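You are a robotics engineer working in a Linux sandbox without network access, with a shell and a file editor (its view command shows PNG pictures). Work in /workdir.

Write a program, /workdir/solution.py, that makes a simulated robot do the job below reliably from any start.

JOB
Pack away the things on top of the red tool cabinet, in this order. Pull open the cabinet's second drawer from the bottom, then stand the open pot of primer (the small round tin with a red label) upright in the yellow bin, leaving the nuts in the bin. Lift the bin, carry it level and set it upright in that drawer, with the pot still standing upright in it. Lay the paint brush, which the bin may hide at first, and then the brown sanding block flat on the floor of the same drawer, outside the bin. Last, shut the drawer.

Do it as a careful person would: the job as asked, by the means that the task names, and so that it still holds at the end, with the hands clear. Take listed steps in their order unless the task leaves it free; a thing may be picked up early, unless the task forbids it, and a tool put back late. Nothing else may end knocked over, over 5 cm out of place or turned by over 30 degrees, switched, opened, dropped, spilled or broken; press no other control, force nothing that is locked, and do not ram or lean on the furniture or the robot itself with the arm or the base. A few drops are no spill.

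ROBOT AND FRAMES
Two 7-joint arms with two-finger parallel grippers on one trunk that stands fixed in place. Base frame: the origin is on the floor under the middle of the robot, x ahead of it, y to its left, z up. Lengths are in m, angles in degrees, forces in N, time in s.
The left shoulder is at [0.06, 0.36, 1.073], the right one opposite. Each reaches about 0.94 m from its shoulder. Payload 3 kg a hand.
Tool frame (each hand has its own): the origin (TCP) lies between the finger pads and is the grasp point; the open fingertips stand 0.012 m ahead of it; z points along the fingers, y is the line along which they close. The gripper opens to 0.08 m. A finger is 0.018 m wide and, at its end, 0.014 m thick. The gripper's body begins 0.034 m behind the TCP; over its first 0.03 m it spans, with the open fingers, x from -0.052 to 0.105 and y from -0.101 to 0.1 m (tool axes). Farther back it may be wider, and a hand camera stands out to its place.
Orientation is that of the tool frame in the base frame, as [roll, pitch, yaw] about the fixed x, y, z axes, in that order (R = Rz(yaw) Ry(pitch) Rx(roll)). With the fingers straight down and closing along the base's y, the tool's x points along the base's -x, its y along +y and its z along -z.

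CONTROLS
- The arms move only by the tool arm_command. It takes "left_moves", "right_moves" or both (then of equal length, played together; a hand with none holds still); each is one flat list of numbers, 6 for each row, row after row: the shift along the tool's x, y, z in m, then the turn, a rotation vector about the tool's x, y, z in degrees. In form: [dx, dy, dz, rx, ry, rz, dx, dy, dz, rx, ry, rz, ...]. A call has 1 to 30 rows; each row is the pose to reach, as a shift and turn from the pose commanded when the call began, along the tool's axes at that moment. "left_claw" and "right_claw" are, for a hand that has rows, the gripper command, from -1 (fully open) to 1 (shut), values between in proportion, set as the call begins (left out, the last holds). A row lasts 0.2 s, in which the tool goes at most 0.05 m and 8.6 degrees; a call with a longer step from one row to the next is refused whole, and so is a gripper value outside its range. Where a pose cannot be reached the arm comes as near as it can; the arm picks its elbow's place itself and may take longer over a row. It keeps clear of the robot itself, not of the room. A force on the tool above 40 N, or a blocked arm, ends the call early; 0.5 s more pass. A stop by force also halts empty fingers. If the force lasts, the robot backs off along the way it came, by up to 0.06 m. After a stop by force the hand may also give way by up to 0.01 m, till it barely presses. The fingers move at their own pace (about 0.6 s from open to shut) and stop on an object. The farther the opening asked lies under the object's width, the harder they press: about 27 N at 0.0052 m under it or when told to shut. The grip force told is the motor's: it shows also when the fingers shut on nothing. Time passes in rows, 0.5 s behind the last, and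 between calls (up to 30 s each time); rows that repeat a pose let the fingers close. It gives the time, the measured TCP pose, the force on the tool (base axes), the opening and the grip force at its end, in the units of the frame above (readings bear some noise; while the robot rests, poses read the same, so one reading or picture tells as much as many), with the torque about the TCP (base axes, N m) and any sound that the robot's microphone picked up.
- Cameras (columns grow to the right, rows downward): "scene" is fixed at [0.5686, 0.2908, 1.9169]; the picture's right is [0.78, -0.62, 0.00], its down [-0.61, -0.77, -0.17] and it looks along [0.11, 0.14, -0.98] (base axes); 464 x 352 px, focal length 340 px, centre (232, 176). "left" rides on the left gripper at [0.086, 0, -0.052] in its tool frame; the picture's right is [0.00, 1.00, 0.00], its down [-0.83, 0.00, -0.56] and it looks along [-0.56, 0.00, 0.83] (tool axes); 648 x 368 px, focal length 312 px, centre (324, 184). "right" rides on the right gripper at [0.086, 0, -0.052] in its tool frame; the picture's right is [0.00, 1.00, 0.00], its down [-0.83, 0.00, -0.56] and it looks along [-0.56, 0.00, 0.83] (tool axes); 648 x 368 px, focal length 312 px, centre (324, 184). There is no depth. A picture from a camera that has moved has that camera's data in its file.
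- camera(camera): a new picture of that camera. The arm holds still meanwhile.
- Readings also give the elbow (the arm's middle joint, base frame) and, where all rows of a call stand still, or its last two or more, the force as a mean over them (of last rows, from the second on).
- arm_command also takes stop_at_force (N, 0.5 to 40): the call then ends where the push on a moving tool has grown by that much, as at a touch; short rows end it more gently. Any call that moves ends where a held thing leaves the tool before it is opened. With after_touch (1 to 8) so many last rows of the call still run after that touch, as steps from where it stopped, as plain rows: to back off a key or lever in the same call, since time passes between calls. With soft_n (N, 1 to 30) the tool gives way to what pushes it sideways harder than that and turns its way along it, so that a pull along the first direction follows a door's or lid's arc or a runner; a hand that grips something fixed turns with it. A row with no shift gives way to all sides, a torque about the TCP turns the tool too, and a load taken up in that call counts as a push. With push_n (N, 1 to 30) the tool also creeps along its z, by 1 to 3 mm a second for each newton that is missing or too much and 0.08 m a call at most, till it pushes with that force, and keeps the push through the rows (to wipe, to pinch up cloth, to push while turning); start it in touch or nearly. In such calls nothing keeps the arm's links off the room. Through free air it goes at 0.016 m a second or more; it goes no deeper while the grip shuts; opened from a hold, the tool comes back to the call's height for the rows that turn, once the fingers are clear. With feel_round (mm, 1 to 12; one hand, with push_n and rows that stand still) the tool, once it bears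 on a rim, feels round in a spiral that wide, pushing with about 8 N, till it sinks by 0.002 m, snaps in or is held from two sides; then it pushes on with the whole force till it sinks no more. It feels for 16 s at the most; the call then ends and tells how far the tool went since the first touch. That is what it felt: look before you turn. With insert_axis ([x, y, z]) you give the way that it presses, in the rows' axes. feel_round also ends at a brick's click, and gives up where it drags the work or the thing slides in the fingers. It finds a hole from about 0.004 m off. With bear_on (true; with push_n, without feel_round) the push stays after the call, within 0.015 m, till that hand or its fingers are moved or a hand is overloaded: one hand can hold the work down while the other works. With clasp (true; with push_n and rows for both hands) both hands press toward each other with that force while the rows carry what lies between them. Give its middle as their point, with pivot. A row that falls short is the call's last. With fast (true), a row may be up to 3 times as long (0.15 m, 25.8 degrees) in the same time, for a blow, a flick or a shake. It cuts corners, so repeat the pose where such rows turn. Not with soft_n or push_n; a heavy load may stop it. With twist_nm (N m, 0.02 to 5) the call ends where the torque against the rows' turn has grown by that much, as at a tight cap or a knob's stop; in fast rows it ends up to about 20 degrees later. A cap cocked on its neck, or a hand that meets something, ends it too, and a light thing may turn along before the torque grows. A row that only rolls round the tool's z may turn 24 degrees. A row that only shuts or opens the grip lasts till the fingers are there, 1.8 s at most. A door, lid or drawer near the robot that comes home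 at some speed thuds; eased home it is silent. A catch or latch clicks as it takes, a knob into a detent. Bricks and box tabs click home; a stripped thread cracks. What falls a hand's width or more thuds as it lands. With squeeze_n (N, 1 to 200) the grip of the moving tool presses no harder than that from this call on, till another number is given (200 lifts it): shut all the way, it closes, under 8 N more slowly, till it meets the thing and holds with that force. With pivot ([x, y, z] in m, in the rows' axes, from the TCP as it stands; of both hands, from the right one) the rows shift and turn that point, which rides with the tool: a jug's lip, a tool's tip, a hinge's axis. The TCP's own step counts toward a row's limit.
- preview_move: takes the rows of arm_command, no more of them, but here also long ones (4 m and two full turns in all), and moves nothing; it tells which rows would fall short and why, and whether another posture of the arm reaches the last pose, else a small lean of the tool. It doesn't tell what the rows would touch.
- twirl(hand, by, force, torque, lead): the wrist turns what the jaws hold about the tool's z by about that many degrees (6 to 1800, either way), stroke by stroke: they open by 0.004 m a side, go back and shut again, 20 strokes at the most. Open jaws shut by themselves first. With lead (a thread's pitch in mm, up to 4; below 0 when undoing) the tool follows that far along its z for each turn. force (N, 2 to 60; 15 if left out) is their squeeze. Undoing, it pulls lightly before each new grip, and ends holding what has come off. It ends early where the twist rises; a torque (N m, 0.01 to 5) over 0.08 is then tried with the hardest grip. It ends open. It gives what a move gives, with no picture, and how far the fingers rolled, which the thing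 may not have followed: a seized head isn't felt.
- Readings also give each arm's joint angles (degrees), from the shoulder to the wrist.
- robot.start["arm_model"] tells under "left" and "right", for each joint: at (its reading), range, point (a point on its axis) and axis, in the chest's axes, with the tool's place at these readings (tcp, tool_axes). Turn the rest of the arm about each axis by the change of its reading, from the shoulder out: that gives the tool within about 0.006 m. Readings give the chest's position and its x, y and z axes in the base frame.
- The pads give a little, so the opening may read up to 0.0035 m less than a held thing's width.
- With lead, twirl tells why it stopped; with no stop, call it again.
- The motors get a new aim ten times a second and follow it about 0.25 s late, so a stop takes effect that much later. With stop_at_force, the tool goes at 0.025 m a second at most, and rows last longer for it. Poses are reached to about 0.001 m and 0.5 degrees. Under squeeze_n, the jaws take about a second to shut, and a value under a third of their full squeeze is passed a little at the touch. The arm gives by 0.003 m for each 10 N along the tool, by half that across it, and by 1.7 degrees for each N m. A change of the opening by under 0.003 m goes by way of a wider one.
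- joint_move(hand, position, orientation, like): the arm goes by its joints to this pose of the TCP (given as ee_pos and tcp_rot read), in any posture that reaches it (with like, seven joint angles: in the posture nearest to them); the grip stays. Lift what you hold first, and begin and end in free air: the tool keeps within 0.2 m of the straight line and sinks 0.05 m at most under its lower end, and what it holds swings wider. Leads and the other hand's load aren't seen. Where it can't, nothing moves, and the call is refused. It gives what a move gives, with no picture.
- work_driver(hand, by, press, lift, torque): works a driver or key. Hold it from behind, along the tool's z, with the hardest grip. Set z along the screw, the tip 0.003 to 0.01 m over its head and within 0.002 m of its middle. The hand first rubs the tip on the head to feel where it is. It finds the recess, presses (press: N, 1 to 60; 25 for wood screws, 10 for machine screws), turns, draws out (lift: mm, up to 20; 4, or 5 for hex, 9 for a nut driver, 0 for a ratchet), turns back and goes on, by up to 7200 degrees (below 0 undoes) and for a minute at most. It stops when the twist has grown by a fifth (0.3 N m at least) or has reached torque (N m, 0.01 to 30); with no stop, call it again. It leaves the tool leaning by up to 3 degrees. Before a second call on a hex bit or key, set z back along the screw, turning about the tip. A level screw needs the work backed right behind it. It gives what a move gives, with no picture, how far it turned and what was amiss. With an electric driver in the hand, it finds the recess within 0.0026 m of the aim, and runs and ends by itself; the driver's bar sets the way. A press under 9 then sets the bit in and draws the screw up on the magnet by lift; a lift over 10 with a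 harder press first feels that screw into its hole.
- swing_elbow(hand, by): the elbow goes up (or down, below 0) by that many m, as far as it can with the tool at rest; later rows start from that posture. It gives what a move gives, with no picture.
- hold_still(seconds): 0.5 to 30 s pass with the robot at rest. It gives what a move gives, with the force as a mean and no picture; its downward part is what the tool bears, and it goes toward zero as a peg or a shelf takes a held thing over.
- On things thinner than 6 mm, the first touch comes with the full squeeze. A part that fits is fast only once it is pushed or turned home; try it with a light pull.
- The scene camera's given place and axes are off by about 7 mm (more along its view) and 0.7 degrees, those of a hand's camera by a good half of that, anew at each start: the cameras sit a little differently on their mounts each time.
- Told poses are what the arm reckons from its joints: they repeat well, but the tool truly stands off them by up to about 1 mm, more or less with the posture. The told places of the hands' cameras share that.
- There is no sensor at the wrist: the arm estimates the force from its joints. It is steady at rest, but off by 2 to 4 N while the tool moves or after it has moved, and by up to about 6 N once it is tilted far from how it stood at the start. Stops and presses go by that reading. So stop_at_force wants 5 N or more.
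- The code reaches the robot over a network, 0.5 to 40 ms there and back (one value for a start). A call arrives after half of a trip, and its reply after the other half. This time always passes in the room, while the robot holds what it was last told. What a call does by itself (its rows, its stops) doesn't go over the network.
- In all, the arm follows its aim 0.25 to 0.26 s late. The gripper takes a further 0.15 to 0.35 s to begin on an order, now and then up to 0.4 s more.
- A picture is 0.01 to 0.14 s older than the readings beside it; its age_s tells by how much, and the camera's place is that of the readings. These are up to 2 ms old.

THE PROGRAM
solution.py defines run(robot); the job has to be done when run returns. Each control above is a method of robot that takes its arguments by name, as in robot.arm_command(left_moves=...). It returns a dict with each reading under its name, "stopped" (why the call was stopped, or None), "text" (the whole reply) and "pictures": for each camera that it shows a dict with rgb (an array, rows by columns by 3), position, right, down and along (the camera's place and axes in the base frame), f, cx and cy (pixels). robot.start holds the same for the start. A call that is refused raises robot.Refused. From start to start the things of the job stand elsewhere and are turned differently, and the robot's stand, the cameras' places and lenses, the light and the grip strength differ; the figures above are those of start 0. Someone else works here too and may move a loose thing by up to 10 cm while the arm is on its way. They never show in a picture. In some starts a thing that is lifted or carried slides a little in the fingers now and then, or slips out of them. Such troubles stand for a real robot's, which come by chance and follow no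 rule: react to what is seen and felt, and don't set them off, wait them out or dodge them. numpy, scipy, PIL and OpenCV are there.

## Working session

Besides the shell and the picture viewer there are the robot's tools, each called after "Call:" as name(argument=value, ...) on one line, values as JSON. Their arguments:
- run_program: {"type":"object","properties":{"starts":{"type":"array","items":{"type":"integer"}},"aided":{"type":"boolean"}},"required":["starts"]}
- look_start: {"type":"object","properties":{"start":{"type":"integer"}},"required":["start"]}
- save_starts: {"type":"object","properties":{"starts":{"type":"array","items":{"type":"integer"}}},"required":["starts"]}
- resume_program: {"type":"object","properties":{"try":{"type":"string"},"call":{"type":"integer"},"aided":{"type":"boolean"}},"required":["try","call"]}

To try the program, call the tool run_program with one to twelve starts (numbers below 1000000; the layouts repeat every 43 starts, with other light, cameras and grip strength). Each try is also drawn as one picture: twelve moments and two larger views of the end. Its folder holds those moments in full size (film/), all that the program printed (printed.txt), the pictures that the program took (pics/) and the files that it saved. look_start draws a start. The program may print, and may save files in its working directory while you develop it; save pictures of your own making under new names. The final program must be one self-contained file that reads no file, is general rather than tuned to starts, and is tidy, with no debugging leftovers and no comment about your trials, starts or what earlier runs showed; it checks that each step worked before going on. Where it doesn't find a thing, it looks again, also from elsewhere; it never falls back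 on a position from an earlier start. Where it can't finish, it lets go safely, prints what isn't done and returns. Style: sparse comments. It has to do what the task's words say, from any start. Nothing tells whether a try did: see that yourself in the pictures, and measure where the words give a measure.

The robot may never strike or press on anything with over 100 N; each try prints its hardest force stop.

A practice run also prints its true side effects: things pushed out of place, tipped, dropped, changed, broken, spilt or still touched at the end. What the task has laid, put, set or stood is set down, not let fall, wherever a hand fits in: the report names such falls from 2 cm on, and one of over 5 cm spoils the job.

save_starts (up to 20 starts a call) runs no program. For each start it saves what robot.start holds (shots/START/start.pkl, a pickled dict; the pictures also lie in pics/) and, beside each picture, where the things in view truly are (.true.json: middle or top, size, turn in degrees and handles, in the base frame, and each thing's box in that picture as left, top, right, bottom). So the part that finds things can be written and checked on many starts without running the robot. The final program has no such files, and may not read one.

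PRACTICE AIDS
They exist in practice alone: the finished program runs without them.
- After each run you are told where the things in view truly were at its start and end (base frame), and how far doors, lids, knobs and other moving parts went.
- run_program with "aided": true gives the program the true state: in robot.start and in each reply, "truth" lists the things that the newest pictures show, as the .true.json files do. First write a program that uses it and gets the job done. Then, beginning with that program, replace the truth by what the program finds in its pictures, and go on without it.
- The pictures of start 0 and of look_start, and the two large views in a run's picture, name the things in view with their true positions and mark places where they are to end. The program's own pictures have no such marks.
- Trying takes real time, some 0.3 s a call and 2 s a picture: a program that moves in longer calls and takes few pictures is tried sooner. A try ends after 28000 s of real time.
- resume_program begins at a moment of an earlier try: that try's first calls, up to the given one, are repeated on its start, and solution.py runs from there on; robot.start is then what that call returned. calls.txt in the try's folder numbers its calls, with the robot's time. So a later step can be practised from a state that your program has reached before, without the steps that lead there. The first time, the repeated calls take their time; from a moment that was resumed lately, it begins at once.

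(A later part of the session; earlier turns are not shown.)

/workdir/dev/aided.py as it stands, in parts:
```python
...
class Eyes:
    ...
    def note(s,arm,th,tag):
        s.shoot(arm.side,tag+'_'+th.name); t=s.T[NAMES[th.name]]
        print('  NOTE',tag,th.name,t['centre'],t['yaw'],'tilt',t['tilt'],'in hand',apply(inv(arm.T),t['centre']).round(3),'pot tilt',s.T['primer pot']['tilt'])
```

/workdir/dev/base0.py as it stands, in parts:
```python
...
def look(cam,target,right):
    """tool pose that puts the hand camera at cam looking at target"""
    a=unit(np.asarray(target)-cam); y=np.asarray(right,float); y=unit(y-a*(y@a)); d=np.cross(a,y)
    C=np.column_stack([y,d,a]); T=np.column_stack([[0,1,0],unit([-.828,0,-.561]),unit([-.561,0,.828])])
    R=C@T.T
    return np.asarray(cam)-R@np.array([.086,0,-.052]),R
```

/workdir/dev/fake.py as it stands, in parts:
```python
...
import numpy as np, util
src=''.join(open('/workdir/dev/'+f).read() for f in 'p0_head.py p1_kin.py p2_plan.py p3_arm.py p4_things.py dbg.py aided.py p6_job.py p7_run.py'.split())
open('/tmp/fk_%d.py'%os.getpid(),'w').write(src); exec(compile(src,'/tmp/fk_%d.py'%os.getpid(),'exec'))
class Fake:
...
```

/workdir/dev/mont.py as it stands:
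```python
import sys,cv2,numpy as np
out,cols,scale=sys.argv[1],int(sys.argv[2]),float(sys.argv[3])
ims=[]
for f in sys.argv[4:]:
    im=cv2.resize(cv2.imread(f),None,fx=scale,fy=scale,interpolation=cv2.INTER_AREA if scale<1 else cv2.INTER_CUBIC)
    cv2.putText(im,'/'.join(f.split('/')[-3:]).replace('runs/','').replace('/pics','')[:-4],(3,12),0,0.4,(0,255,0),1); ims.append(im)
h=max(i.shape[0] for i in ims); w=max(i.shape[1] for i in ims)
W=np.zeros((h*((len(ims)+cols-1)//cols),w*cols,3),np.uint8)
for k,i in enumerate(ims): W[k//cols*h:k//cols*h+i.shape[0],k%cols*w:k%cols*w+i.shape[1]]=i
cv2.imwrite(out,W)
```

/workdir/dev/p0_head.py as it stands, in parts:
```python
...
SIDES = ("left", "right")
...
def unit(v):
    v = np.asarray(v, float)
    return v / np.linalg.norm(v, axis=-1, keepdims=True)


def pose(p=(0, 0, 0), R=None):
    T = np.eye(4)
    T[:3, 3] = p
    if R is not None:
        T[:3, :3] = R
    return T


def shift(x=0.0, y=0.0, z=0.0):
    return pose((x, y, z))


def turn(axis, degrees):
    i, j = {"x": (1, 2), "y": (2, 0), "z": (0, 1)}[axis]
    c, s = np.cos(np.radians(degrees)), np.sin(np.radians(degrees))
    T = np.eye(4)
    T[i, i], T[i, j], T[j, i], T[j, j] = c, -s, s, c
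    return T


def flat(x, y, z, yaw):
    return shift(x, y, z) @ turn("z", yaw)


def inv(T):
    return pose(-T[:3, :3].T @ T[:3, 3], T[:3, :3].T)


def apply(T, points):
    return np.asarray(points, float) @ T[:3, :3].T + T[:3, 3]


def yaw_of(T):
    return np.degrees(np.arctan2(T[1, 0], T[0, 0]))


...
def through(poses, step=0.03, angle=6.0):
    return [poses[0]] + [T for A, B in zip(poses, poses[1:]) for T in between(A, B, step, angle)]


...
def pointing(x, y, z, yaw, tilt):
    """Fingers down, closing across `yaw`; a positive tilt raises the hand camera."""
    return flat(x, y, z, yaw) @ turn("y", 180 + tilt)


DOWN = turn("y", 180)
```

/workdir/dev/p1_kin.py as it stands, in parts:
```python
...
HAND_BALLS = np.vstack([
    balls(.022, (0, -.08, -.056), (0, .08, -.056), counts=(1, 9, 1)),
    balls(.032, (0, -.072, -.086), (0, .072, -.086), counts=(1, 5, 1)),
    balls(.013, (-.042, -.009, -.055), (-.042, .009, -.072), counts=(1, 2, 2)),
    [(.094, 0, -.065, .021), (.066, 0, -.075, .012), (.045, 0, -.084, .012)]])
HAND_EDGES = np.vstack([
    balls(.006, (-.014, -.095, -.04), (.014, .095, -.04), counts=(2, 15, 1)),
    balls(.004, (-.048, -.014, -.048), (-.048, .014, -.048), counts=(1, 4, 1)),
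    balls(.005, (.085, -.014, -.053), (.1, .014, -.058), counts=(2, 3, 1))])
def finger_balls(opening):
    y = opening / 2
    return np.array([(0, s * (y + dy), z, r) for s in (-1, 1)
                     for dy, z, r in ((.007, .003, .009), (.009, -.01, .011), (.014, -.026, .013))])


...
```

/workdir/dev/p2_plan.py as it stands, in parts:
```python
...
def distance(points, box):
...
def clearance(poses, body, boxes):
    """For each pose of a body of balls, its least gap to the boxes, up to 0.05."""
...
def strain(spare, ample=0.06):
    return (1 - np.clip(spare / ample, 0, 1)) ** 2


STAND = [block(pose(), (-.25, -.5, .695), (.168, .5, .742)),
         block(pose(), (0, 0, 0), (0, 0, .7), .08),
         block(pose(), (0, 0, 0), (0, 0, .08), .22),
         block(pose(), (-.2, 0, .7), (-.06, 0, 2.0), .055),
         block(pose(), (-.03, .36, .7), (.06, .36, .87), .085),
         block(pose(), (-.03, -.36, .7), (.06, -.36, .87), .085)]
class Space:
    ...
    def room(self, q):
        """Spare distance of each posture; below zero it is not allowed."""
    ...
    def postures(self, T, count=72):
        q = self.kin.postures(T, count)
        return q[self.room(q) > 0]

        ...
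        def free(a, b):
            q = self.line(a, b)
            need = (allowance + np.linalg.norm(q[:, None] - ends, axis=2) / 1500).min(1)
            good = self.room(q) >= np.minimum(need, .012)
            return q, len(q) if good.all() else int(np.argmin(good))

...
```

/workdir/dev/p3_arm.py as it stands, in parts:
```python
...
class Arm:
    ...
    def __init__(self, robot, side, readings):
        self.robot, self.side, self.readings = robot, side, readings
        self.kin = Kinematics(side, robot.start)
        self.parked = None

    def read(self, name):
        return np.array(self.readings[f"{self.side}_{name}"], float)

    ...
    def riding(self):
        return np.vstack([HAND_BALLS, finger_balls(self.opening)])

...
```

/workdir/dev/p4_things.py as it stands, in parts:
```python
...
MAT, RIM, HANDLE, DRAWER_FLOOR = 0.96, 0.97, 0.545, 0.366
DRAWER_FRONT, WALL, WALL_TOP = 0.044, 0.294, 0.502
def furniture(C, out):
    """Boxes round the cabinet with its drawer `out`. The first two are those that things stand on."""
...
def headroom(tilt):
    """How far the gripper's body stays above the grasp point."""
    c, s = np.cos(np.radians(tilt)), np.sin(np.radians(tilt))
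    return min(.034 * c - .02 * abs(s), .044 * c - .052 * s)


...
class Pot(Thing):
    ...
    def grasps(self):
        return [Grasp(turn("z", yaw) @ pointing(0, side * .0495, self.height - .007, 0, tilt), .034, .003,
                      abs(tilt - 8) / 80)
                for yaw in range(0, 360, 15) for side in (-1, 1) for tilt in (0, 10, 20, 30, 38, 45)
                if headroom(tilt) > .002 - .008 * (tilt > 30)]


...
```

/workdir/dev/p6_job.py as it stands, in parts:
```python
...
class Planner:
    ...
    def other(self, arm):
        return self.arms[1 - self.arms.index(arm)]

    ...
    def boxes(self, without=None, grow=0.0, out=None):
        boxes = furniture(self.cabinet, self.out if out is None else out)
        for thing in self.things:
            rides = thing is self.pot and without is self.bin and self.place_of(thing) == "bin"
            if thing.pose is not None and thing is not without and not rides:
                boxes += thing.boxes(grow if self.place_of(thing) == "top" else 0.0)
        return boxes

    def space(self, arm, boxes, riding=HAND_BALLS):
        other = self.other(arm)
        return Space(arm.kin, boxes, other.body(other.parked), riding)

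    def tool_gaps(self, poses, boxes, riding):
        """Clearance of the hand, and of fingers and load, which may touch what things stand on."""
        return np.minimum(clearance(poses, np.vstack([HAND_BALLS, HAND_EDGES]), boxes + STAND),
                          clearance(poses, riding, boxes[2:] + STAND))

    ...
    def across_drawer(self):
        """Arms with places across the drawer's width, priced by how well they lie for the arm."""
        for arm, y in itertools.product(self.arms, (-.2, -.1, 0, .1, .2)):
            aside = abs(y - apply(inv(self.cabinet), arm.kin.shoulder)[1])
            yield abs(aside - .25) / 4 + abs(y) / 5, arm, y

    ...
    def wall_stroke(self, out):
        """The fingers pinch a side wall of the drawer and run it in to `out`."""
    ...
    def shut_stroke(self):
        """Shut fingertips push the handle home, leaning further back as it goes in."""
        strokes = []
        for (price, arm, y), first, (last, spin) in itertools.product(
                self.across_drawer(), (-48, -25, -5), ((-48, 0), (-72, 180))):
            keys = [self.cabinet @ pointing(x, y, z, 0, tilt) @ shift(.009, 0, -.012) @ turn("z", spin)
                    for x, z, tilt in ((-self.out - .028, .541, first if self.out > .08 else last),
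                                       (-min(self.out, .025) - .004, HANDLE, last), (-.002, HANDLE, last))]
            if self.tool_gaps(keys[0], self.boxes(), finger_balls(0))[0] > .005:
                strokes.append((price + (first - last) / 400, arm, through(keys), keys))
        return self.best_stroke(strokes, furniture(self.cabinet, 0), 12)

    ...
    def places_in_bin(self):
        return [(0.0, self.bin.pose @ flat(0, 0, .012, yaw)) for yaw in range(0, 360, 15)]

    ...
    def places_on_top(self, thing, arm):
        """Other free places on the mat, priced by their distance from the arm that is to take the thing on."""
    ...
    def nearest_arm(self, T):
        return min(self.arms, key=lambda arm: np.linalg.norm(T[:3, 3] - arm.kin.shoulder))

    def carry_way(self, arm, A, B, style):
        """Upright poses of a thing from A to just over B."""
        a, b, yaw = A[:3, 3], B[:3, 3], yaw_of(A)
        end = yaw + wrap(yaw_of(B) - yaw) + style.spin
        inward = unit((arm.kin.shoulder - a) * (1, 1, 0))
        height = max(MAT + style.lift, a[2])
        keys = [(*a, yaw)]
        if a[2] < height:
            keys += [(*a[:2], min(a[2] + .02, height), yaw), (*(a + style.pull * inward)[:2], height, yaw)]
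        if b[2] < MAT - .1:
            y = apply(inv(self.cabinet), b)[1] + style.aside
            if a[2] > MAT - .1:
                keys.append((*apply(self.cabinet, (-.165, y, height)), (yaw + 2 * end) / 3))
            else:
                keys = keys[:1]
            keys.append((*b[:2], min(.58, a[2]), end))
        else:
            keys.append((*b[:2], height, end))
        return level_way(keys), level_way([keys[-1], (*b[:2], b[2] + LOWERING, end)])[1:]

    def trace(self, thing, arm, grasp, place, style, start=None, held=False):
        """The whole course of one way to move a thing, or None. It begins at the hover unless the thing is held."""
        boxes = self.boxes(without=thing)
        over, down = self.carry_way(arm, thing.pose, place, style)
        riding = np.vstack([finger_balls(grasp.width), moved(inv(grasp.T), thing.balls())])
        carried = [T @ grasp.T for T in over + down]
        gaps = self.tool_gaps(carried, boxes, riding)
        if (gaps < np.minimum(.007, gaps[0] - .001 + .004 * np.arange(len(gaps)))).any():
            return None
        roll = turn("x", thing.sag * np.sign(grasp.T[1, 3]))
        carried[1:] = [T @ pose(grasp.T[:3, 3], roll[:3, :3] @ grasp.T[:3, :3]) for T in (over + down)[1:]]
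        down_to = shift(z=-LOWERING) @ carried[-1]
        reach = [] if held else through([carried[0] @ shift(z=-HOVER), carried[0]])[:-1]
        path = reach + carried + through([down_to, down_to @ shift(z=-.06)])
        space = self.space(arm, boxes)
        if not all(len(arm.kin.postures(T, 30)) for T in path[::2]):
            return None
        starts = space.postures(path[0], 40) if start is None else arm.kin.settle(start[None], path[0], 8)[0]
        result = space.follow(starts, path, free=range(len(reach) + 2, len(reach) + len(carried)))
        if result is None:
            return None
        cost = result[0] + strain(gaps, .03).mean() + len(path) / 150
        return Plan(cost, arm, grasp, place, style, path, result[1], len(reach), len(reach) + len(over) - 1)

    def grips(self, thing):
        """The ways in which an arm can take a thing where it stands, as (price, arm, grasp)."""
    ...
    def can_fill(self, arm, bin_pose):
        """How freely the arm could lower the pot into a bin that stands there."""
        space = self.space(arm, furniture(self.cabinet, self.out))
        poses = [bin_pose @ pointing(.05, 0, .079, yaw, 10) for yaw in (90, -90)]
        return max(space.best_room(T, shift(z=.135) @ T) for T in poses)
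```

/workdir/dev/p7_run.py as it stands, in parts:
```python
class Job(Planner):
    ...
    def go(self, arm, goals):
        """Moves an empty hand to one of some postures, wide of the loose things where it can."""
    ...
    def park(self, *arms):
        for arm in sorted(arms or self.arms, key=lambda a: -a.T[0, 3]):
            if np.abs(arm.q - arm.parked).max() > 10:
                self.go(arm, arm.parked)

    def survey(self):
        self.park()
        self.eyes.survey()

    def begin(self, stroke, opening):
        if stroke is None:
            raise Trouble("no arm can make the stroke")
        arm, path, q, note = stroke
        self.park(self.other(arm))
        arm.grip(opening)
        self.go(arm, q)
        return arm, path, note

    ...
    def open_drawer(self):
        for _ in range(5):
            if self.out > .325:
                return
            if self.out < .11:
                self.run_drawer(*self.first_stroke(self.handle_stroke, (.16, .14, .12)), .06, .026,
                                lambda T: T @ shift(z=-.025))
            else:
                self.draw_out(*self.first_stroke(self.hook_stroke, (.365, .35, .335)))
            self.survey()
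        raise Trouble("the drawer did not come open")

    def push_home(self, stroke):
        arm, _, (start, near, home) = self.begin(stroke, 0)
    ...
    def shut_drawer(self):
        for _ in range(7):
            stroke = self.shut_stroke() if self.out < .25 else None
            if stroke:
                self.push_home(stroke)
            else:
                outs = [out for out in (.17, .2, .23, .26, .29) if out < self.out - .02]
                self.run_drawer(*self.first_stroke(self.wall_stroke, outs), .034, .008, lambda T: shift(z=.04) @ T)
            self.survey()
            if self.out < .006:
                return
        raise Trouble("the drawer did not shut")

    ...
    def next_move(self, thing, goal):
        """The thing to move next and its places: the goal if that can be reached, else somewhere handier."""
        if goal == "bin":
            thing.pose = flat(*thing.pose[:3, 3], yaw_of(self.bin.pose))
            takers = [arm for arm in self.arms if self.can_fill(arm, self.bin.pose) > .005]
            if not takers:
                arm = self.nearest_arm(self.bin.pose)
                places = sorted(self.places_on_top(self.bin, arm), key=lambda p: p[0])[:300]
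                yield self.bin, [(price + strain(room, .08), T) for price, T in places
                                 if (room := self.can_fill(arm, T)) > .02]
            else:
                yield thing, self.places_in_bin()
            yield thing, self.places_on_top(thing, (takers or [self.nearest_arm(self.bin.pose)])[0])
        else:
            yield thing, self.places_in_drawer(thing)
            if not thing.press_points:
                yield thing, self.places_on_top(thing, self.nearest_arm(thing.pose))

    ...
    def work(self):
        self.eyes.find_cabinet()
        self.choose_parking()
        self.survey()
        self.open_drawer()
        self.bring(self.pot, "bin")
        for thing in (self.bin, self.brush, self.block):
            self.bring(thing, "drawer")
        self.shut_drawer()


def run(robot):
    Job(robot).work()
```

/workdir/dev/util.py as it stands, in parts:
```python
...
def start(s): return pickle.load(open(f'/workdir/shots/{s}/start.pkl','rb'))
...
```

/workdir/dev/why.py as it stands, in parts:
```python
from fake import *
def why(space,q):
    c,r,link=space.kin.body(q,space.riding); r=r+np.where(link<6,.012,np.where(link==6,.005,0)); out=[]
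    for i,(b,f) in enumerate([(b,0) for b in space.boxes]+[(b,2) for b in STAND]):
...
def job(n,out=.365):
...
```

View /workdir/dev/v.png

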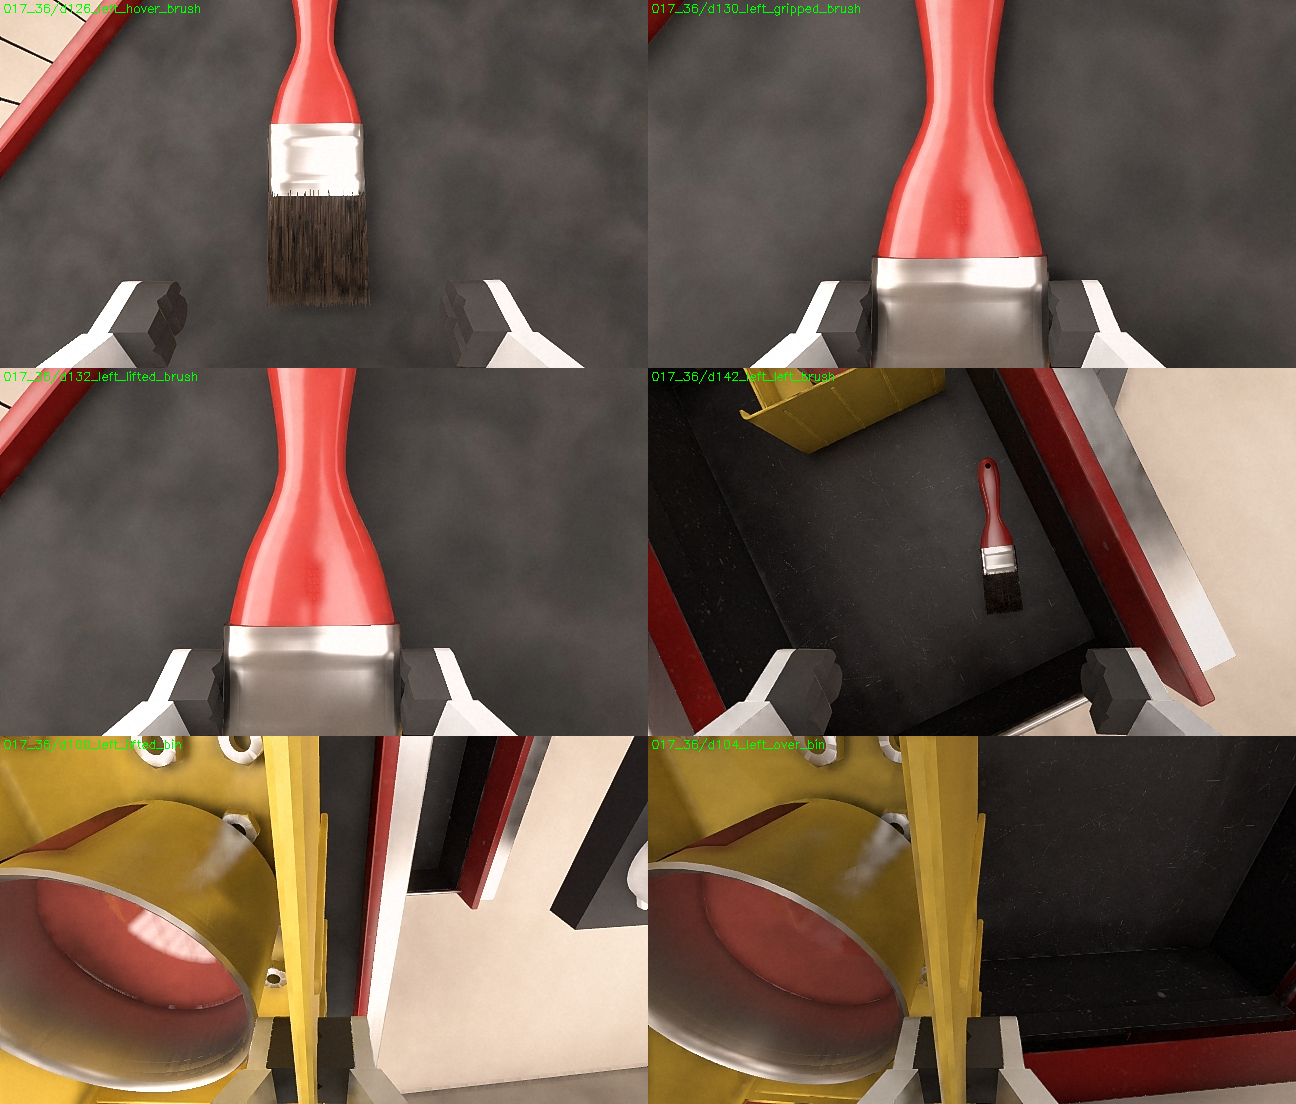

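```bash
cd /workdir/dev; sed -i 's/roll = turn("x", thing.sag \* np.sign(grasp.T\[1, 3\]))/roll = turn("x", -thing.sag * np.sign(grasp.T[1, 3]))/' p6_job.py; cat t5.py; cat > t6.py <<'E'
from why import *
import collections
for n in (8,0,19):
    f,j=job(n,.26); print(n,j.cabinet[:2,3].round(3),yaw_of(j.cabinet))
    for out in (.22,.2,.17):
        way=j.out-out; boxes=j.boxes(); cnt=collections.Counter()
        for side,x,tilt,spin in itertools.product((-1,1),(-.055,-.08,-.11),(-35,-20,-10,0,12,25),(0,180)):
            G=j.cabinet@pointing(x-way,side*WALL,WALL_TOP-.008,0,tilt)@turn('z',spin)
            g=j.tool_gaps([G,G@shift(z=-.03),G@shift(z=-.06)],boxes,finger_balls(.034)).min()
            if g<=.004: cnt['gap']+=1; continue
            end=shift(*j.cabinet[:3,0]*way)@G
            for arm in j.arms:
                sp=j.space(arm,furniture(j.cabinet,0)[:8]+boxes[12:])
                r=[]
                for T in (G@shift(z=-.06),G,end,shift(z=.04)@end):
                    q=arm.kin.postures(T,36)
                    r.append(why(sp,q[sp.room(q).argmax()]) if len(q) else (-1,[(0,'unreach','')]))
                w=min(r,key=lambda a:a[0])
                if w[0]>-.01: print('  ',out,arm.side,side,x,tilt,spin,w)
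E
python t6.py
```

```text
from why import *
seen={}
for n in range(43):
    o,a=util.cab(n); k=(tuple(o.round(2)),a)
    if k in seen: continue
    seen[k]=n
def ev(n):
    f,j=job(n,0); r=f'{n} {util.cab(n)[0]} {util.cab(n)[1]:.0f} handle '
    r+=''.join('X' if j.handle_stroke(o) else '.' for o in (.08,.1,.12,.135,.16))
    j.out=.35; r+=' in '+''.join('X' if j.wall_stroke(o) else '.' for o in (.29,.26,.23,.2,.17))
    j.out=.26; r+=' in '+''.join('X' if j.wall_stroke(o) else '.' for o in (.23,.2,.17))
    r+=' shut '
    for j.out in (.18,.2,.22,.24): r+='X' if j.shut_stroke() else '.'
    return r
from multiprocessing import Pool
with Pool(2) as p:
    for r in p.imap(ev,seen.values()): print(r)
8 [ 0.508 -0.1  ] 0.0
   0.22 right -1 -0.11 0 180 (0.008, [(0.008, 'box6', 'link7'), (0.023, 'box0', 'link7')])
   0.22 left 1 -0.11 0 180 (0.008, [(0.008, 'box6', 'link7'), (0.023, 'box0', 'link7')])
   0.22 right 1 -0.11 0 180 (0.008, [(0.008, 'box6', 'link7'), (0.023, 'box0', 'link7')])
   0.2 right -1 -0.08 0 180 (-0.007, [(-0.007, 'box0', 'link7'), (0.0, 'limit', 7)])
   0.2 left 1 -0.08 0 180 (-0.007, [(-0.007, 'box0', 'link7'), (0.0, 'limit', 7)])
   0.2 right 1 -0.08 0 180 (-0.007, [(-0.007, 'box0', 'link7'), (0.011, 'box6', 'link5')])
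0 [0.571 0.288] 45.0
   0.22 left 1 -0.11 0 180 (0.0, [(0.0, 'limit', 7), (0.006, 'box6', 'link4')])
19 [0.642 0.218] 45.0
   0.22 left 1 -0.11 0 180 (0.005, [(0.005, 'limit', 2), (0.023, 'box0', 'link7')])
   0.2 left 1 -0.08 0 180 (-0.007, [(-0.007, 'box0', 'link7'), (0.0, 'limit', 7)])
```

```bash
cd /workdir/dev; python - <<'E'
s=open('p6_job.py').read()
s=s.replace("self.across_drawer(), (-48, -25, -5), ((-48, 0), (-72, 180))):","self.across_drawer(), (-48, -25, -5, 8, 18), ((-48, 0), (-72, 180))):")
open('p6_job.py','w').write(s)
E
cat > t5.py <<'E'
from why import *
seen={}
for n in range(43):
    o,a=util.cab(n); k=(tuple(o.round(2)),a)
    if k in seen: continue
    seen[k]=n
def ev(n):
    f,j=job(n,0); r=f'{n} {util.cab(n)[0]} {util.cab(n)[1]:.0f} '
    j.out=.365; r+=' in '+''.join('X' if j.wall_stroke(o) else '.' for o in (.29,.26,.245,.23,.22))
    r+=' shut '
    for j.out in (.22,.24,.26,.28,.3,.33,.365):
        s=j.shut_stroke(); r+='%4.0f'%np.degrees(np.arcsin(-(inv(j.cabinet)@s[3][0])[0,2])) if s else '   .'
    return r
from multiprocessing import Pool
with Pool(2) as p:
    for r in p.imap(ev,seen.values()): print(r)
E
time python t5.py
```

```text
0 [0.571 0.288] 45  in X.... shut  -48 -25 -25 -25 -25  -5  -5
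1 [0.571 0.218] 45  in XXXX. shut  -48 -48 -25 -25  -5  -5  -5
2 [ 0.558 -0.3  ] -0  in XXXXX shut   -5  -5   8   8   8  18   .
3 [0.571 0.43 ] 45  in XXXXX shut  -48 -48 -25 -25 -25 -48 -25
4 [0.558 0.05 ] -0  in XXXXX shut   -5  -5   8   8   8  18   .
5 [0.558 0.15 ] -0  in XXXXX shut   -5  -5   8   8   8  18   .
6 [0.608 0.1  ] -0  in XXXXX shut  -25  -5  -5  -5  -5   8  18
7 [0.558 0.25 ] -0  in XXXXX shut   -5  -5   8   8   8  18   .
8 [ 0.508 -0.1  ] -0  in XXXXX shut    8  18  18  18   .   .   .
11 [ 0.558 -0.05 ] -0  in XXXXX shut   -5  -5   8   8   8  18   .
13 [0.536 0.253] 45  in XXXXX shut  -25 -25 -25  -5  -5  -5   8
14 [0.571 0.147] 45  in XXXXX shut  -48 -48 -48 -48 -48 -48 -48
16 [0.508 0.1  ] -0  in XXXXX shut    8  18  18  18   .   .   .
18 [ 0.558 -0.25 ] -0  in XXXXX shut   -5  -5   8   8   8  18   .
19 [0.642 0.218] 45  in XXX.. shut  -48 -48 -25 -25 -25  -5  -5
22 [0.501 0.501] 45  in XXXXX shut  -48 -48 -25 -25 -25 -48 -25
25 [0.508 0.2  ] -0  in XXXXX shut    8  18  18  18   .   .   .
28 [0.508 0.3  ] -0  in XXXXX shut    8  18  18  18   .   .   .
31 [ 0.558 -0.15 ] -0  in XXXXX shut   -5  -5   8   8   8  18   .
real	1m23.223s
user	2m37.265s
sys	0m2.472s
```

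```bash
cd /workdir/dev; cat > t6.py <<'E'
from why import *
import collections
for n in range(43):
    f=Fake(n); print(n,' '.join('%s %.2f/%.2f'%(t.name[:5],*[np.linalg.norm((t.pose[:3,3]-f.kin[h].shoulder)[:2]) for h in SIDES]) for t in f.things))
for n in (14,15):
    f,j=job(n); pot=j.pot; boxes=j.boxes(without=pot); print(n,pot.pose[:3,3],j.arms[0].kin.low,j.arms[0].kin.high)
    for tilt in (38,45,52,58):
        res=[]
        for arm in j.arms:
            sp=j.space(arm,boxes)
            for yaw in range(0,360,5):
                for side in (-1,1):
                    G=pot.pose@turn('z',yaw)@pointing(0,side*.0495,.07,0,tilt)
                    q=arm.kin.postures(G,90)
                    if len(q): res.append((why(sp,q[sp.room(q).argmax()]),arm.side,yaw,side,q[sp.room(q).argmax()].round()))
        res.sort(key=lambda r:-r[0][0]); print(tilt,len(res),res[:2])
E
python t6.py
```

```text
0 pot 0.89/1.17 bin 0.58/0.95 brush 0.79/1.24 sandi 0.56/1.09
1 pot 0.87/1.11 bin 0.62/0.92 brush 0.75/1.17 sandi 0.51/0.97
2 pot 1.08/0.63 bin 0.93/0.65 brush 1.01/0.91 sandi 0.87/0.79
3 pot 0.82/1.15 bin 0.64/1.09 brush 0.86/1.32 sandi 0.73/1.27
4 pot 0.87/0.70 bin 0.72/0.77 brush 0.90/0.98 sandi 0.61/0.89
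5 pot 0.99/0.91 bin 0.68/0.83 brush 0.90/0.98 sandi 0.73/1.02
6 pot 0.85/0.69 bin 0.75/0.84 brush 0.89/1.11 sandi 0.77/1.05
7 pot 0.88/0.86 bin 0.66/0.91 brush 0.89/1.11 sandi 0.73/1.11
8 pot 1.07/0.82 bin 0.76/0.65 brush 0.95/0.87 sandi 0.70/0.86
9 pot 0.79/0.77 bin 0.66/0.89 brush 0.92/1.11 sandi 0.64/1.07
10 pot 0.89/0.79 bin 0.70/0.81 brush 0.92/1.04 sandi 0.67/0.98
11 pot 0.89/0.61 bin 0.77/0.72 brush 0.99/0.80 sandi 0.75/0.89
12 pot 0.99/0.71 bin 0.77/0.72 brush 0.86/0.98 sandi 0.64/0.84
13 pot 0.71/0.87 bin 0.58/0.93 brush 0.75/1.11 sandi 0.57/1.10
14 pot 0.92/1.04 bin 0.63/0.87 brush 0.78/1.14 sandi 0.63/1.11
15 pot 0.92/1.12 bin 0.62/0.92 brush 0.76/1.16 sandi 0.60/1.13
16 pot 0.86/0.83 bin 0.65/0.76 brush 0.83/0.91 sandi 0.76/0.98
17 pot 0.73/0.78 bin 0.66/0.89 brush 0.93/1.07 sandi 0.76/1.14
18 pot 1.08/0.63 bin 0.86/0.66 brush 1.07/0.87 sandi 0.70/0.73
19 pot 0.83/0.95 bin 0.62/0.99 brush 0.79/1.16 sandi 0.63/1.14
20 pot 0.78/0.71 bin 0.68/0.83 brush 0.91/0.98 sandi 0.72/1.03
21 pot 0.86/0.69 bin 0.75/0.84 brush 0.92/1.09 sandi 0.77/1.03
22 pot 0.77/1.10 bin 0.60/1.11 brush 0.83/1.32 sandi 0.70/1.31
23 pot 1.22/0.87 bin 0.94/0.66 brush 1.00/0.92 sandi 0.73/0.75
24 pot 0.98/0.81 bin 0.72/0.77 brush 0.87/0.99 sandi 0.61/0.90
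25 pot 0.93/0.87 bin 0.62/0.82 brush 0.89/1.04 sandi 0.76/1.06
26 pot 1.17/0.81 bin 0.89/0.66 brush 0.95/0.89 sandi 0.74/0.68
27 pot 1.08/0.68 bin 0.93/0.68 brush 1.10/0.92 sandi 0.73/0.75
28 pot 0.79/0.82 bin 0.60/0.89 brush 0.90/1.09 sandi 0.65/1.12
29 pot 0.99/0.74 bin 0.84/0.80 brush 0.89/0.97 sandi 0.74/0.93
30 pot 0.83/0.91 bin 0.66/0.89 brush 0.82/1.07 sandi 0.76/1.15
31 pot 0.96/0.60 bin 0.83/0.68 brush 1.06/0.84 sandi 0.77/0.84
32 pot 1.15/0.73 bin 0.93/0.65 brush 1.21/0.90 sandi 0.86/0.79
33 pot 0.95/0.88 bin 0.72/0.77 brush 0.91/0.98 sandi 0.60/0.92
34 pot 0.91/1.09 bin 0.62/0.92 brush 0.73/1.12 sandi 0.62/1.11
35 pot 0.98/0.82 bin 0.74/0.78 brush 0.83/1.02 sandi 0.72/0.96
36 pot 0.71/0.71 bin 0.66/0.89 brush 0.88/1.03 sandi 0.78/1.13
37 pot 1.06/0.88 bin 0.81/0.72 brush 0.98/0.91 sandi 0.79/0.94
38 pot 0.90/0.78 bin 0.82/0.86 brush 0.90/1.09 sandi 0.76/0.99
39 pot 0.74/0.66 bin 0.68/0.83 brush 0.87/0.97 sandi 0.80/1.12
40 pot 0.90/0.66 bin 0.80/0.76 brush 1.01/0.92 sandi 0.71/0.86
41 pot 1.07/0.87 bin 0.77/0.72 brush 0.87/1.00 sandi 0.72/0.90
42 pot 0.92/0.77 bin 0.72/0.77 brush 0.87/1.02 sandi 0.66/0.89
14 [0.962 0.162 0.96 ] [-164.  -99. -164.    6. -164.  -33. -209.] [164.  99. 164. 174. 164. 179. 119.]
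38 6 [((-0.004, [(-0.004, 'box19', 'link5'), (0.0, 'limit', 7)]), 'left', 35, 1, array([  -0.,   70.,   40.,   33.,  -22.,   48., -206.])), ((-0.005, [(-0.005, 'box19', 'link5'), (0.0, 'limit', 7)]), 'left', 40, 1, array([   8.,   66.,   14.,   34.,    2.,   45., -206.]))]
45 20 [((0.008, [(0.008, 'box19', 'link5'), (0.013, 'box17', 'link5')]), 'left', 20, 1, array([ 33.,  80., -82.,  40., 118.,  73., 112.])), ((0.007, [(0.007, 'box17', 'link5'), (0.011, 'box19', 'link5')]), 'left', 15, 1, array([ 11.,  65.,  -4.,  35.,  45.,  57., 112.]))]
52 26 [((0.0, [(0.0, 'box17', 'link5'), (0.002, 'box19', 'link6')]), 'left', 15, 1, array([ 13.,  60.,  -9.,  45.,  61.,  53., 102.])), ((-0.001, [(-0.001, 'box19', 'link5'), (0.002, 'box17', 'link6')]), 'left', 20, 1, array([ 12.,  58.,  -3.,  49.,  55.,  45., 105.]))]
58 30 [((-0.007, [(-0.007, 'box17', 'link6'), (-0.007, 'box19', 'link6')]), 'left', 20, 1, array([ 7., 56.,  7., 54., 57., 39., 98.])), ((-0.01, [(-0.01, 'box17', 'link6'), (-0.01, 'box19', 'link6')]), 'left', 15, 1, array([11., 58., -3., 50., 65., 49., 94.]))]
15 [0.977 0.287 0.96 ] [-164.  -99. -164.    6. -164.  -33. -209.] [164.  99. 164. 174. 164. 179. 119.]
38 11 [((-0.002, [(-0.002, 'box17', 'link5'), (-0.001, 'box19', 'link5')]), 'left', 170, 1, array([  -7.,   65.,   32.,   40.,  -13.,   44., -206.])), ((-0.004, [(-0.004, 'box19', 'link5'), (0.0, 'limit', 7)]), 'left', 175, 1, array([   2.,   63.,   10.,   40.,    7.,   42., -206.]))]
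45 23 [((0.009, [(0.009, 'box17', 'link5'), (0.011, 'box19', 'link6')]), 'left', 150, 1, array([ 10.,  63., -22.,  40.,  62.,  58., 109.])), ((0.006, [(0.006, 'box17', 'link7'), (0.006, 'box19', 'link7')]), 'left', 145, 1, array([ -4.,  66.,  14.,  34.,  29.,  58., 112.]))]
52 28 [((-0.001, [(-0.001, 'box17', 'link6'), (-0.001, 'box19', 'link6')]), 'left', 155, 1, array([-154.,  -67.,  125.,   51.,  101.,   61.,  102.])), ((-0.002, [(-0.002, 'box19', 'link5'), (0.0, 'box17', 'link5')]), 'left', 160, 1, array([ 29.,  68., -58.,  53., 104.,  57., 105.]))]
58 31 [((-0.009, [(-0.009, 'box17', 'link6'), (-0.009, 'box19', 'link6')]), 'left', 160, 1, array([-150.,  -66.,  124.,   57.,  110.,   55.,   98.])), ((-0.012, [(-0.012, 'box17', 'link7'), (-0.012, 'box19', 'link7')]), 'left', 140, 1, array([-6., 63., 11., 42., 50., 57., 94.]))]
```

```bash
cd /workdir/dev; cat > t6.py <<'E'
from why import *
import collections
for n in (14,15,34):
    f,j=job(n); pot=j.pot; pot.pose=flat(*pot.pose[:3,3],yaw_of(j.bin.pose)); boxes=j.boxes(without=pot)
    print(n,[(t.name,(inv(j.cabinet)@t.pose)[:2,3].round(2),round(yaw_of(inv(j.cabinet)@t.pose))) for t in j.things], apply(inv(j.cabinet),j.arms[0].kin.shoulder).round(2))
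    g=j.grips(pot); print(len(g),[(round(p,2),a.side,round(np.degrees(np.arcsin(G.T[2,0])))) for p,a,G in g])
    for p,a,G in g[:3]:
        sp=j.space(a,boxes)
        for T in (pot.pose@G.T@shift(z=-.09),pot.pose@G.T@shift(z=-.045),pot.pose@G.T,shift(z=.02)@pot.pose@G.T,shift(z=.035)@pot.pose@G.T):
            q=a.kin.postures(T,40); print('   ',len(q),why(sp,q[sp.room(q).argmax()]) if len(q) else '')
    pl=j.places_on_top(pot,j.arms[0]); pl.sort(key=lambda p:p[0]); print(len(pl),[(round(p,2),(inv(j.cabinet)@T)[:2,3].round(2)) for p,T in pl[:200:26]])
E
python t6.py
```

```text
14 [('pot', array([ 0.29, -0.27]), 90), ('bin', array([ 0.15, -0.  ]), 90), ('brush', array([0.42, 0.04]), -88), ('sanding block', array([0.36, 0.26]), -145)] [-0.21  0.51  1.07]
0 []
949 [(np.float64(0.51), array([0.2 , 0.21])), (np.float64(0.53), array([0.14, 0.21])), (np.float64(0.58), array([0.23, 0.21])), (np.float64(0.6), array([0.17, 0.24])), (np.float64(0.8), array([0.23, 0.24])), (np.float64(0.83), array([0.23, 0.24])), (np.float64(0.94), array([0.11, 0.21])), (np.float64(0.98), array([0.11, 0.24]))]
15 [('pot', array([ 0.34, -0.24]), 90), ('bin', array([ 0.15, -0.  ]), 90), ('brush', array([0.39, 0.07]), 102), ('sanding block', array([0.31, 0.27]), 118)] [-0.26  0.46  1.07]
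0 []
785 [(np.float64(0.49), array([0.2 , 0.21])), (np.float64(0.51), array([0.14, 0.21])), (np.float64(0.59), array([0.14, 0.24])), (np.float64(0.89), array([0.23, 0.21])), (np.float64(0.96), array([0.11, 0.21])), (np.float64(0.99), array([0.23, 0.18])), (np.float64(1.04), array([0.17, 0.18])), (np.float64(1.06), array([0.14, 0.18]))]
34 [('pot', array([ 0.3 , -0.26]), 90), ('bin', array([ 0.15, -0.  ]), 90), ('brush', array([0.34, 0.05]), 48), ('sanding block', array([0.31, 0.22]), -84)] [-0.26  0.46  1.07]
1 [(np.float64(1.62), 'left', 45)]
    8 (0.024, [(0.024, 'box19', 'link7'), (0.025, 'box17', 'link7')])
    8 (0.007, [(0.007, 'box19', 'link7'), (0.008, 'box17', 'link7')])
    4 (0.007, [(0.007, 'box17', 'link5'), (0.009, 'box19', 'link6')])
    4 (0.018, [(0.018, 'elbow', 0), (0.022, 'box19', 'link7')])
    1 (0.0, [(0.0, 'limit', 7), (0.011, 'elbow', 0)])
770 [(np.float64(0.51), array([0.17, 0.21])), (np.float64(0.58), array([0.17, 0.24])), (np.float64(0.63), array([0.2 , 0.21])), (np.float64(0.94), array([0.11, 0.21])), (np.float64(1.02), array([0.2 , 0.18])), (np.float64(1.05), array([0.14, 0.18])), (np.float64(1.18), array([ 0.14, -0.21])), (np.float64(1.34), array([0.41, 0.24]))]
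```

```bash
cd /workdir; python dev/mont.py dev/v.png 3 1 shots/14/pics/000_scene.png shots/15/pics/000_scene.png shots/34/pics/000_scene.png shots/23/pics/000_scene.png shots/5/pics/000_scene.png shots/25/pics/000_scene.png
```

```text
(no output)
```

View /workdir/dev/v.png

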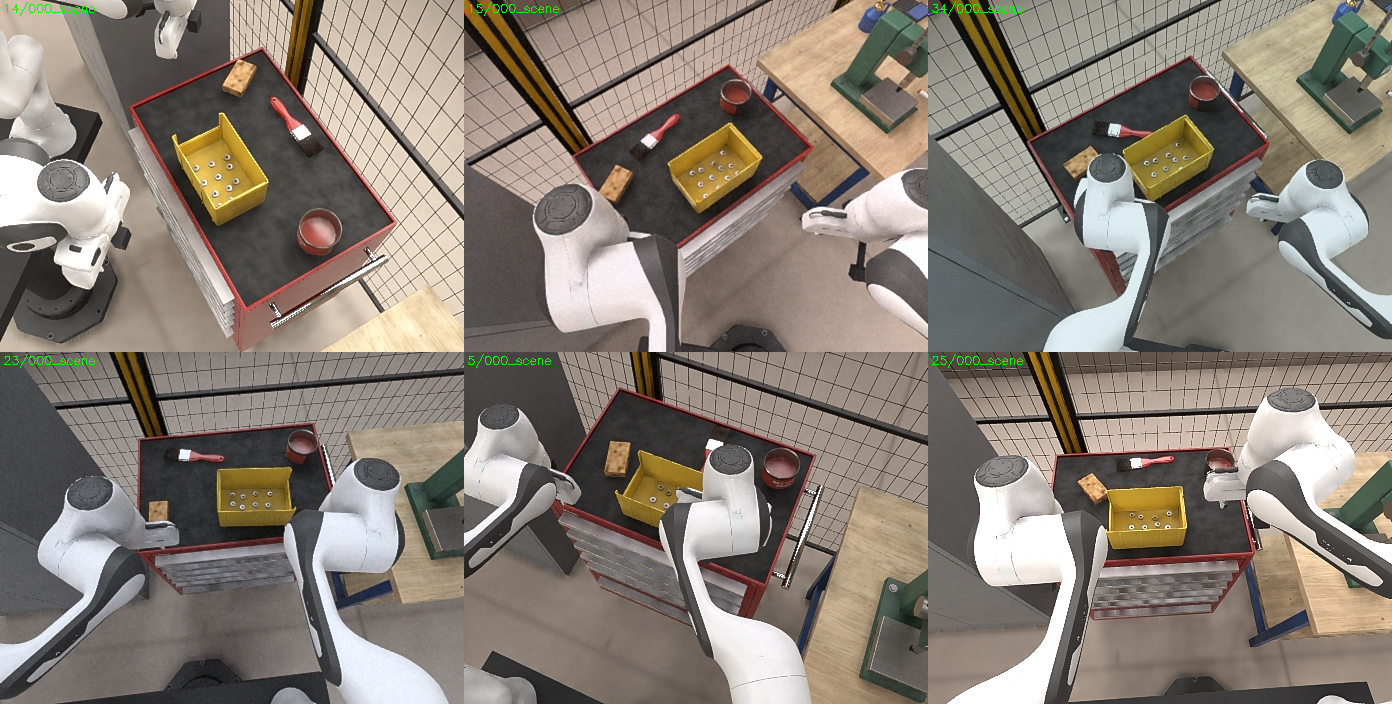

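```bash
cd /workdir/dev; python - <<'E'
s=open('p4_things.py').read()
s=s.replace("""                for yaw in range(0, 360, 15) for side in (-1, 1) for tilt in (0, 10, 20, 30, 38, 45)
                if headroom(tilt) > .002 - .008 * (tilt > 30)]""","""                for yaw in range(0, 360, 15) for side in (-1, 1) for tilt in (-45, -38, -28, 0, 10, 20, 30, 38, 45)]""")
open('p4_things.py','w').write(s)
E
python t6.py | cut -c1-250
```

```text
14 [('pot', array([ 0.29, -0.27]), 90), ('bin', array([ 0.15, -0.  ]), 90), ('brush', array([0.42, 0.04]), -88), ('sanding block', array([0.36, 0.26]), -145)] [-0.21  0.51  1.07]
0 []
949 [(np.float64(0.51), array([0.2 , 0.21])), (np.float64(0.53), array([0.14, 0.21])), (np.float64(0.58), array([0.23, 0.21])), (np.float64(0.6), array([0.17, 0.24])), (np.float64(0.8), array([0.23, 0.24])), (np.float64(0.83), array([0.23, 0.24])), (
15 [('pot', array([ 0.34, -0.24]), 90), ('bin', array([ 0.15, -0.  ]), 90), ('brush', array([0.39, 0.07]), 102), ('sanding block', array([0.31, 0.27]), 118)] [-0.26  0.46  1.07]
1 [(np.float64(1.25), 'left', -38)]
    13 (0.039, [(0.039, 'box17', 'link7'), (0.043, 'box19', 'link7')])
    12 (0.028, [(0.028, 'box17', 'link7'), (0.028, 'box19', 'link7')])
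    2 (0.006, [(0.006, 'box17', 'link5'), (0.01, 'elbow', 0)])
    0 
    0 
785 [(np.float64(0.49), array([0.2 , 0.21])), (np.float64(0.51), array([0.14, 0.21])), (np.float64(0.59), array([0.14, 0.24])), (np.float64(0.89), array([0.23, 0.21])), (np.float64(0.96), array([0.11, 0.21])), (np.float64(0.99), array([0.23, 0.18])),
34 [('pot', array([ 0.3 , -0.26]), 90), ('bin', array([ 0.15, -0.  ]), 90), ('brush', array([0.34, 0.05]), 48), ('sanding block', array([0.31, 0.22]), -84)] [-0.26  0.46  1.07]
3 [(np.float64(1.87), 'left', -45), (np.float64(1.7), 'left', -38), (np.float64(1.62), 'left', 45)]
    14 (0.024, [(0.024, 'box19', 'link7'), (0.025, 'box17', 'link7')])
    12 (0.007, [(0.007, 'box19', 'link7'), (0.008, 'box17', 'link7')])
    7 (0.009, [(0.009, 'box17', 'link5'), (0.016, 'box19', 'link5')])
    6 (0.02, [(0.02, 'box17', 'link5'), (0.022, 'box19', 'link7')])
    3 (0.01, [(0.01, 'elbow', 0), (0.027, 'box17', 'link5')])
    14 (0.007, [(0.007, 'box17', 'link7'), (0.01, 'box19', 'link7')])
    13 (0.007, [(0.007, 'box17', 'link7'), (0.007, 'box19', 'link7')])
    6 (0.013, [(0.013, 'box19', 'link5'), (0.016, 'box17', 'link7')])
    7 (0.016, [(0.016, 'box17', 'link7'), (0.016, 'box19', 'link7')])
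    5 (0.016, [(0.016, 'box17', 'link7'), (0.016, 'box19', 'link7')])
    8 (0.024, [(0.024, 'box19', 'link7'), (0.025, 'box17', 'link7')])
    8 (0.007, [(0.007, 'box19', 'link7'), (0.008, 'box17', 'link7')])
    4 (0.007, [(0.007, 'box17', 'link5'), (0.009, 'box19', 'link6')])
    4 (0.018, [(0.018, 'elbow', 0), (0.022, 'box19', 'link7')])
    1 (0.0, [(0.0, 'limit', 7), (0.011, 'elbow', 0)])
770 [(np.float64(0.51), array([0.17, 0.21])), (np.float64(0.58), array([0.17, 0.24])), (np.float64(0.63), array([0.2 , 0.21])), (np.float64(0.94), array([0.11, 0.21])), (np.float64(1.02), array([0.2 , 0.18])), (np.float64(1.05), array([0.14, 0.18])),
```

```bash
cd /workdir/dev; python - <<'E'
s=open('p6_job.py').read()
s=s.replace("""            if self.tool_gaps(keys[0], self.boxes(), finger_balls(0))[0] > .005:
                strokes.append((price + (first - last) / 400, arm, through(keys), keys))
""","""            touching = shift(*self.cabinet[:3, 0] * .02) @ keys[0]
            if min(self.tool_gaps(keys[0], self.boxes(), finger_balls(0))[0],
                   clearance(touching, np.vstack([HAND_BALLS, HAND_EDGES]), self.boxes())[0]) > .005:
                strokes.append((price + (first - last) / 400, arm, through(keys), keys))
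""")
s=s.replace("""            y = apply(inv(self.cabinet), b)[1] + style.aside
""","""            y = np.clip(apply(inv(self.cabinet), b)[1] + style.aside, -.24, .24)
""")
s=s.replace("""        cost = result[0] + strain(gaps, .03).mean() + len(path) / 150
""","""        cost = result[0] + strain(gaps, .03).mean() + len(path) / 150
        if thing.press_points and self.bin.pose is not None:
            cost += strain(min(np.linalg.norm((T - self.bin.pose)[:2, 3]) for T in over) - .12, .15)
""")
s+='''
    def places_for_bin(self):
        """Places on the mat where the bin can be filled and leaves the way to the pot free."""
        arm = self.nearest_arm(self.bin.pose)
        pot = self.pot.pose[:3, 3]
        wrist = pot + .2 * unit((self.nearest_arm(self.pot.pose).kin.shoulder - pot) * (1, 1, 0))
        places = [(price + 8 * max(.28 - np.linalg.norm(T[:3, 3] - wrist), 0), T)
                  for price, T in self.places_on_top(self.bin, arm)]
        return [(price + strain(room, .08), T) for price, T in sorted(places, key=lambda p: p[0])[:300]
                if (room := self.can_fill(arm, T)) > .02]

    def viewpoint(self, target, span, used=()):
        """An arm and its postures that aim the hand camera at a target from `span` away, far from used places."""
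        boxes, options = self.boxes(), []
        for arm, heading, lean in itertools.product(self.arms, range(0, 360, 30), (0, 15, 30)):
            T = pointing(0, 0, 0, yaw_of(self.cabinet) + heading, 34 - lean)
            eye = target - span * (T @ arm.mount)[:3, 2]
            T = shift(*eye - (T @ arm.mount)[:3, 3]) @ T
            sight = np.linspace(eye, target, 20)[:-2]
            if min(distance(sight, box).min() for box in boxes[:17] + STAND) > .01:
                space = self.space(arm, boxes, arm.riding())
                q = space.postures(T, 24)
                if len(q):
                    price = strain(space.room(q)) + np.abs(q - arm.q).sum(1) / 800 + lean / 100
                    price += abs(np.sin(np.radians(heading))) + sum(3 * strain(np.linalg.norm(eye - e), .3) for e in used)
                    options.append((price.min(), arm, q[np.argsort(price)[:3]]))
        return min(options, key=lambda o: o[0])[1:] if options else None
'''
open('p6_job.py','w').write(s)

s=open('p3_arm.py').read()
s=s.replace("""        self.parked = None
""","""        self.parked = None
        self.mount = inv(self.T) @ camera_pose(robot.start["pictures"][side])
""")
open('p3_arm.py','w').write(s)

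s=open('p0_head.py').read()
s=s.replace("""DOWN = turn("y", 180)
""","""def camera_pose(picture):
    return pose(picture["position"], np.transpose([picture[k] for k in ("right", "down", "along")]))
""")
open('p0_head.py','w').write(s)

s=open('p7_run.py').read()
s=s.replace("""            stroke = self.shut_stroke() if self.out < .25 else None
""","""            stroke = self.shut_stroke()
""")
s=s.replace("(.17, .2, .23, .26, .29)","(.22, .24, .26, .29)")
s=s.replace("""            if not takers:
                arm = self.nearest_arm(self.bin.pose)
                places = sorted(self.places_on_top(self.bin, arm), key=lambda p: p[0])[:300]
                yield self.bin, [(price + strain(room, .08), T) for price, T in places
                                 if (room := self.can_fill(arm, T)) > .02]
            else:
                yield thing, self.places_in_bin()
            yield thing, self.places_on_top(thing, (takers or [self.nearest_arm(self.bin.pose)])[0])
""","""            if takers:
                yield thing, self.places_in_bin()
                if self.grips(thing):
                    yield thing, self.places_on_top(thing, takers[0])
            yield self.bin, self.places_for_bin()
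            yield thing, self.places_on_top(thing, self.nearest_arm(self.bin.pose))
""")
s=s.replace("""    def begin(self, stroke, opening):""","""    def look(self, target, span, used=()):
        \"\"\"Takes a hand camera to where it sees the target. Gives its arm, or None.\"\"\"
        arm, postures = self.viewpoint(target, span, used) or (None, None)
        if arm:
            self.park(self.other(arm))
            self.go(arm, postures)
        return arm

    def begin(self, stroke, opening):""")
s=s.replace("""        self.survey()
        self.open_drawer()
""","""        self.survey()
        self.eyes.note(self.look(apply(self.cabinet, (.22, 0, MAT)), .45), self.pot, "overview")
        self.open_drawer()
""")
s=s.replace("""        self.shut_drawer()


""","""        self.eyes.note(self.look(apply(self.cabinet, (-.16, 0, DRAWER_FLOOR)), .45), self.pot, "indrawer")
        self.shut_drawer()


""")
open('p7_run.py','w').write(s)
E
timeout 570 python fake.py 14 15 34 0 8 23 5 25
```

```text
14: TROUBLE the brush did not get into the drawer calls 290 clock 338 cpu 67 room 0.008 plans 12 drags 0 short 0 outs ['0.365'] end 0.365
15: ok calls 299 clock 368 cpu 41 room 0.010 plans 6 drags 0 short 0 outs ['0.365'] end 0.000
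34: ok calls 246 clock 313 cpu 24 room 0.006 plans 5 drags 0 short 0 outs ['0.365'] end 0.000
0: ok calls 243 clock 300 cpu 21 room 0.009 plans 5 drags 0 short 0 outs ['0.365'] end 0.000
8: ok calls 285 clock 360 cpu 28 room 0.003 plans 4 drags 0 short 0 outs ['0.351'] end 0.000
23: ok calls 296 clock 370 cpu 36 room 0.004 plans 4 drags 1 short 0 outs ['0.365'] end 0.000
5: ok calls 294 clock 364 cpu 23 room 0.007 plans 5 drags 0 short 0 outs ['0.365'] end 0.000
25: ok calls 319 clock 399 cpu 60 room -0.000 plans 5 drags 1 short 0 outs ['0.351'] end 0.000
```

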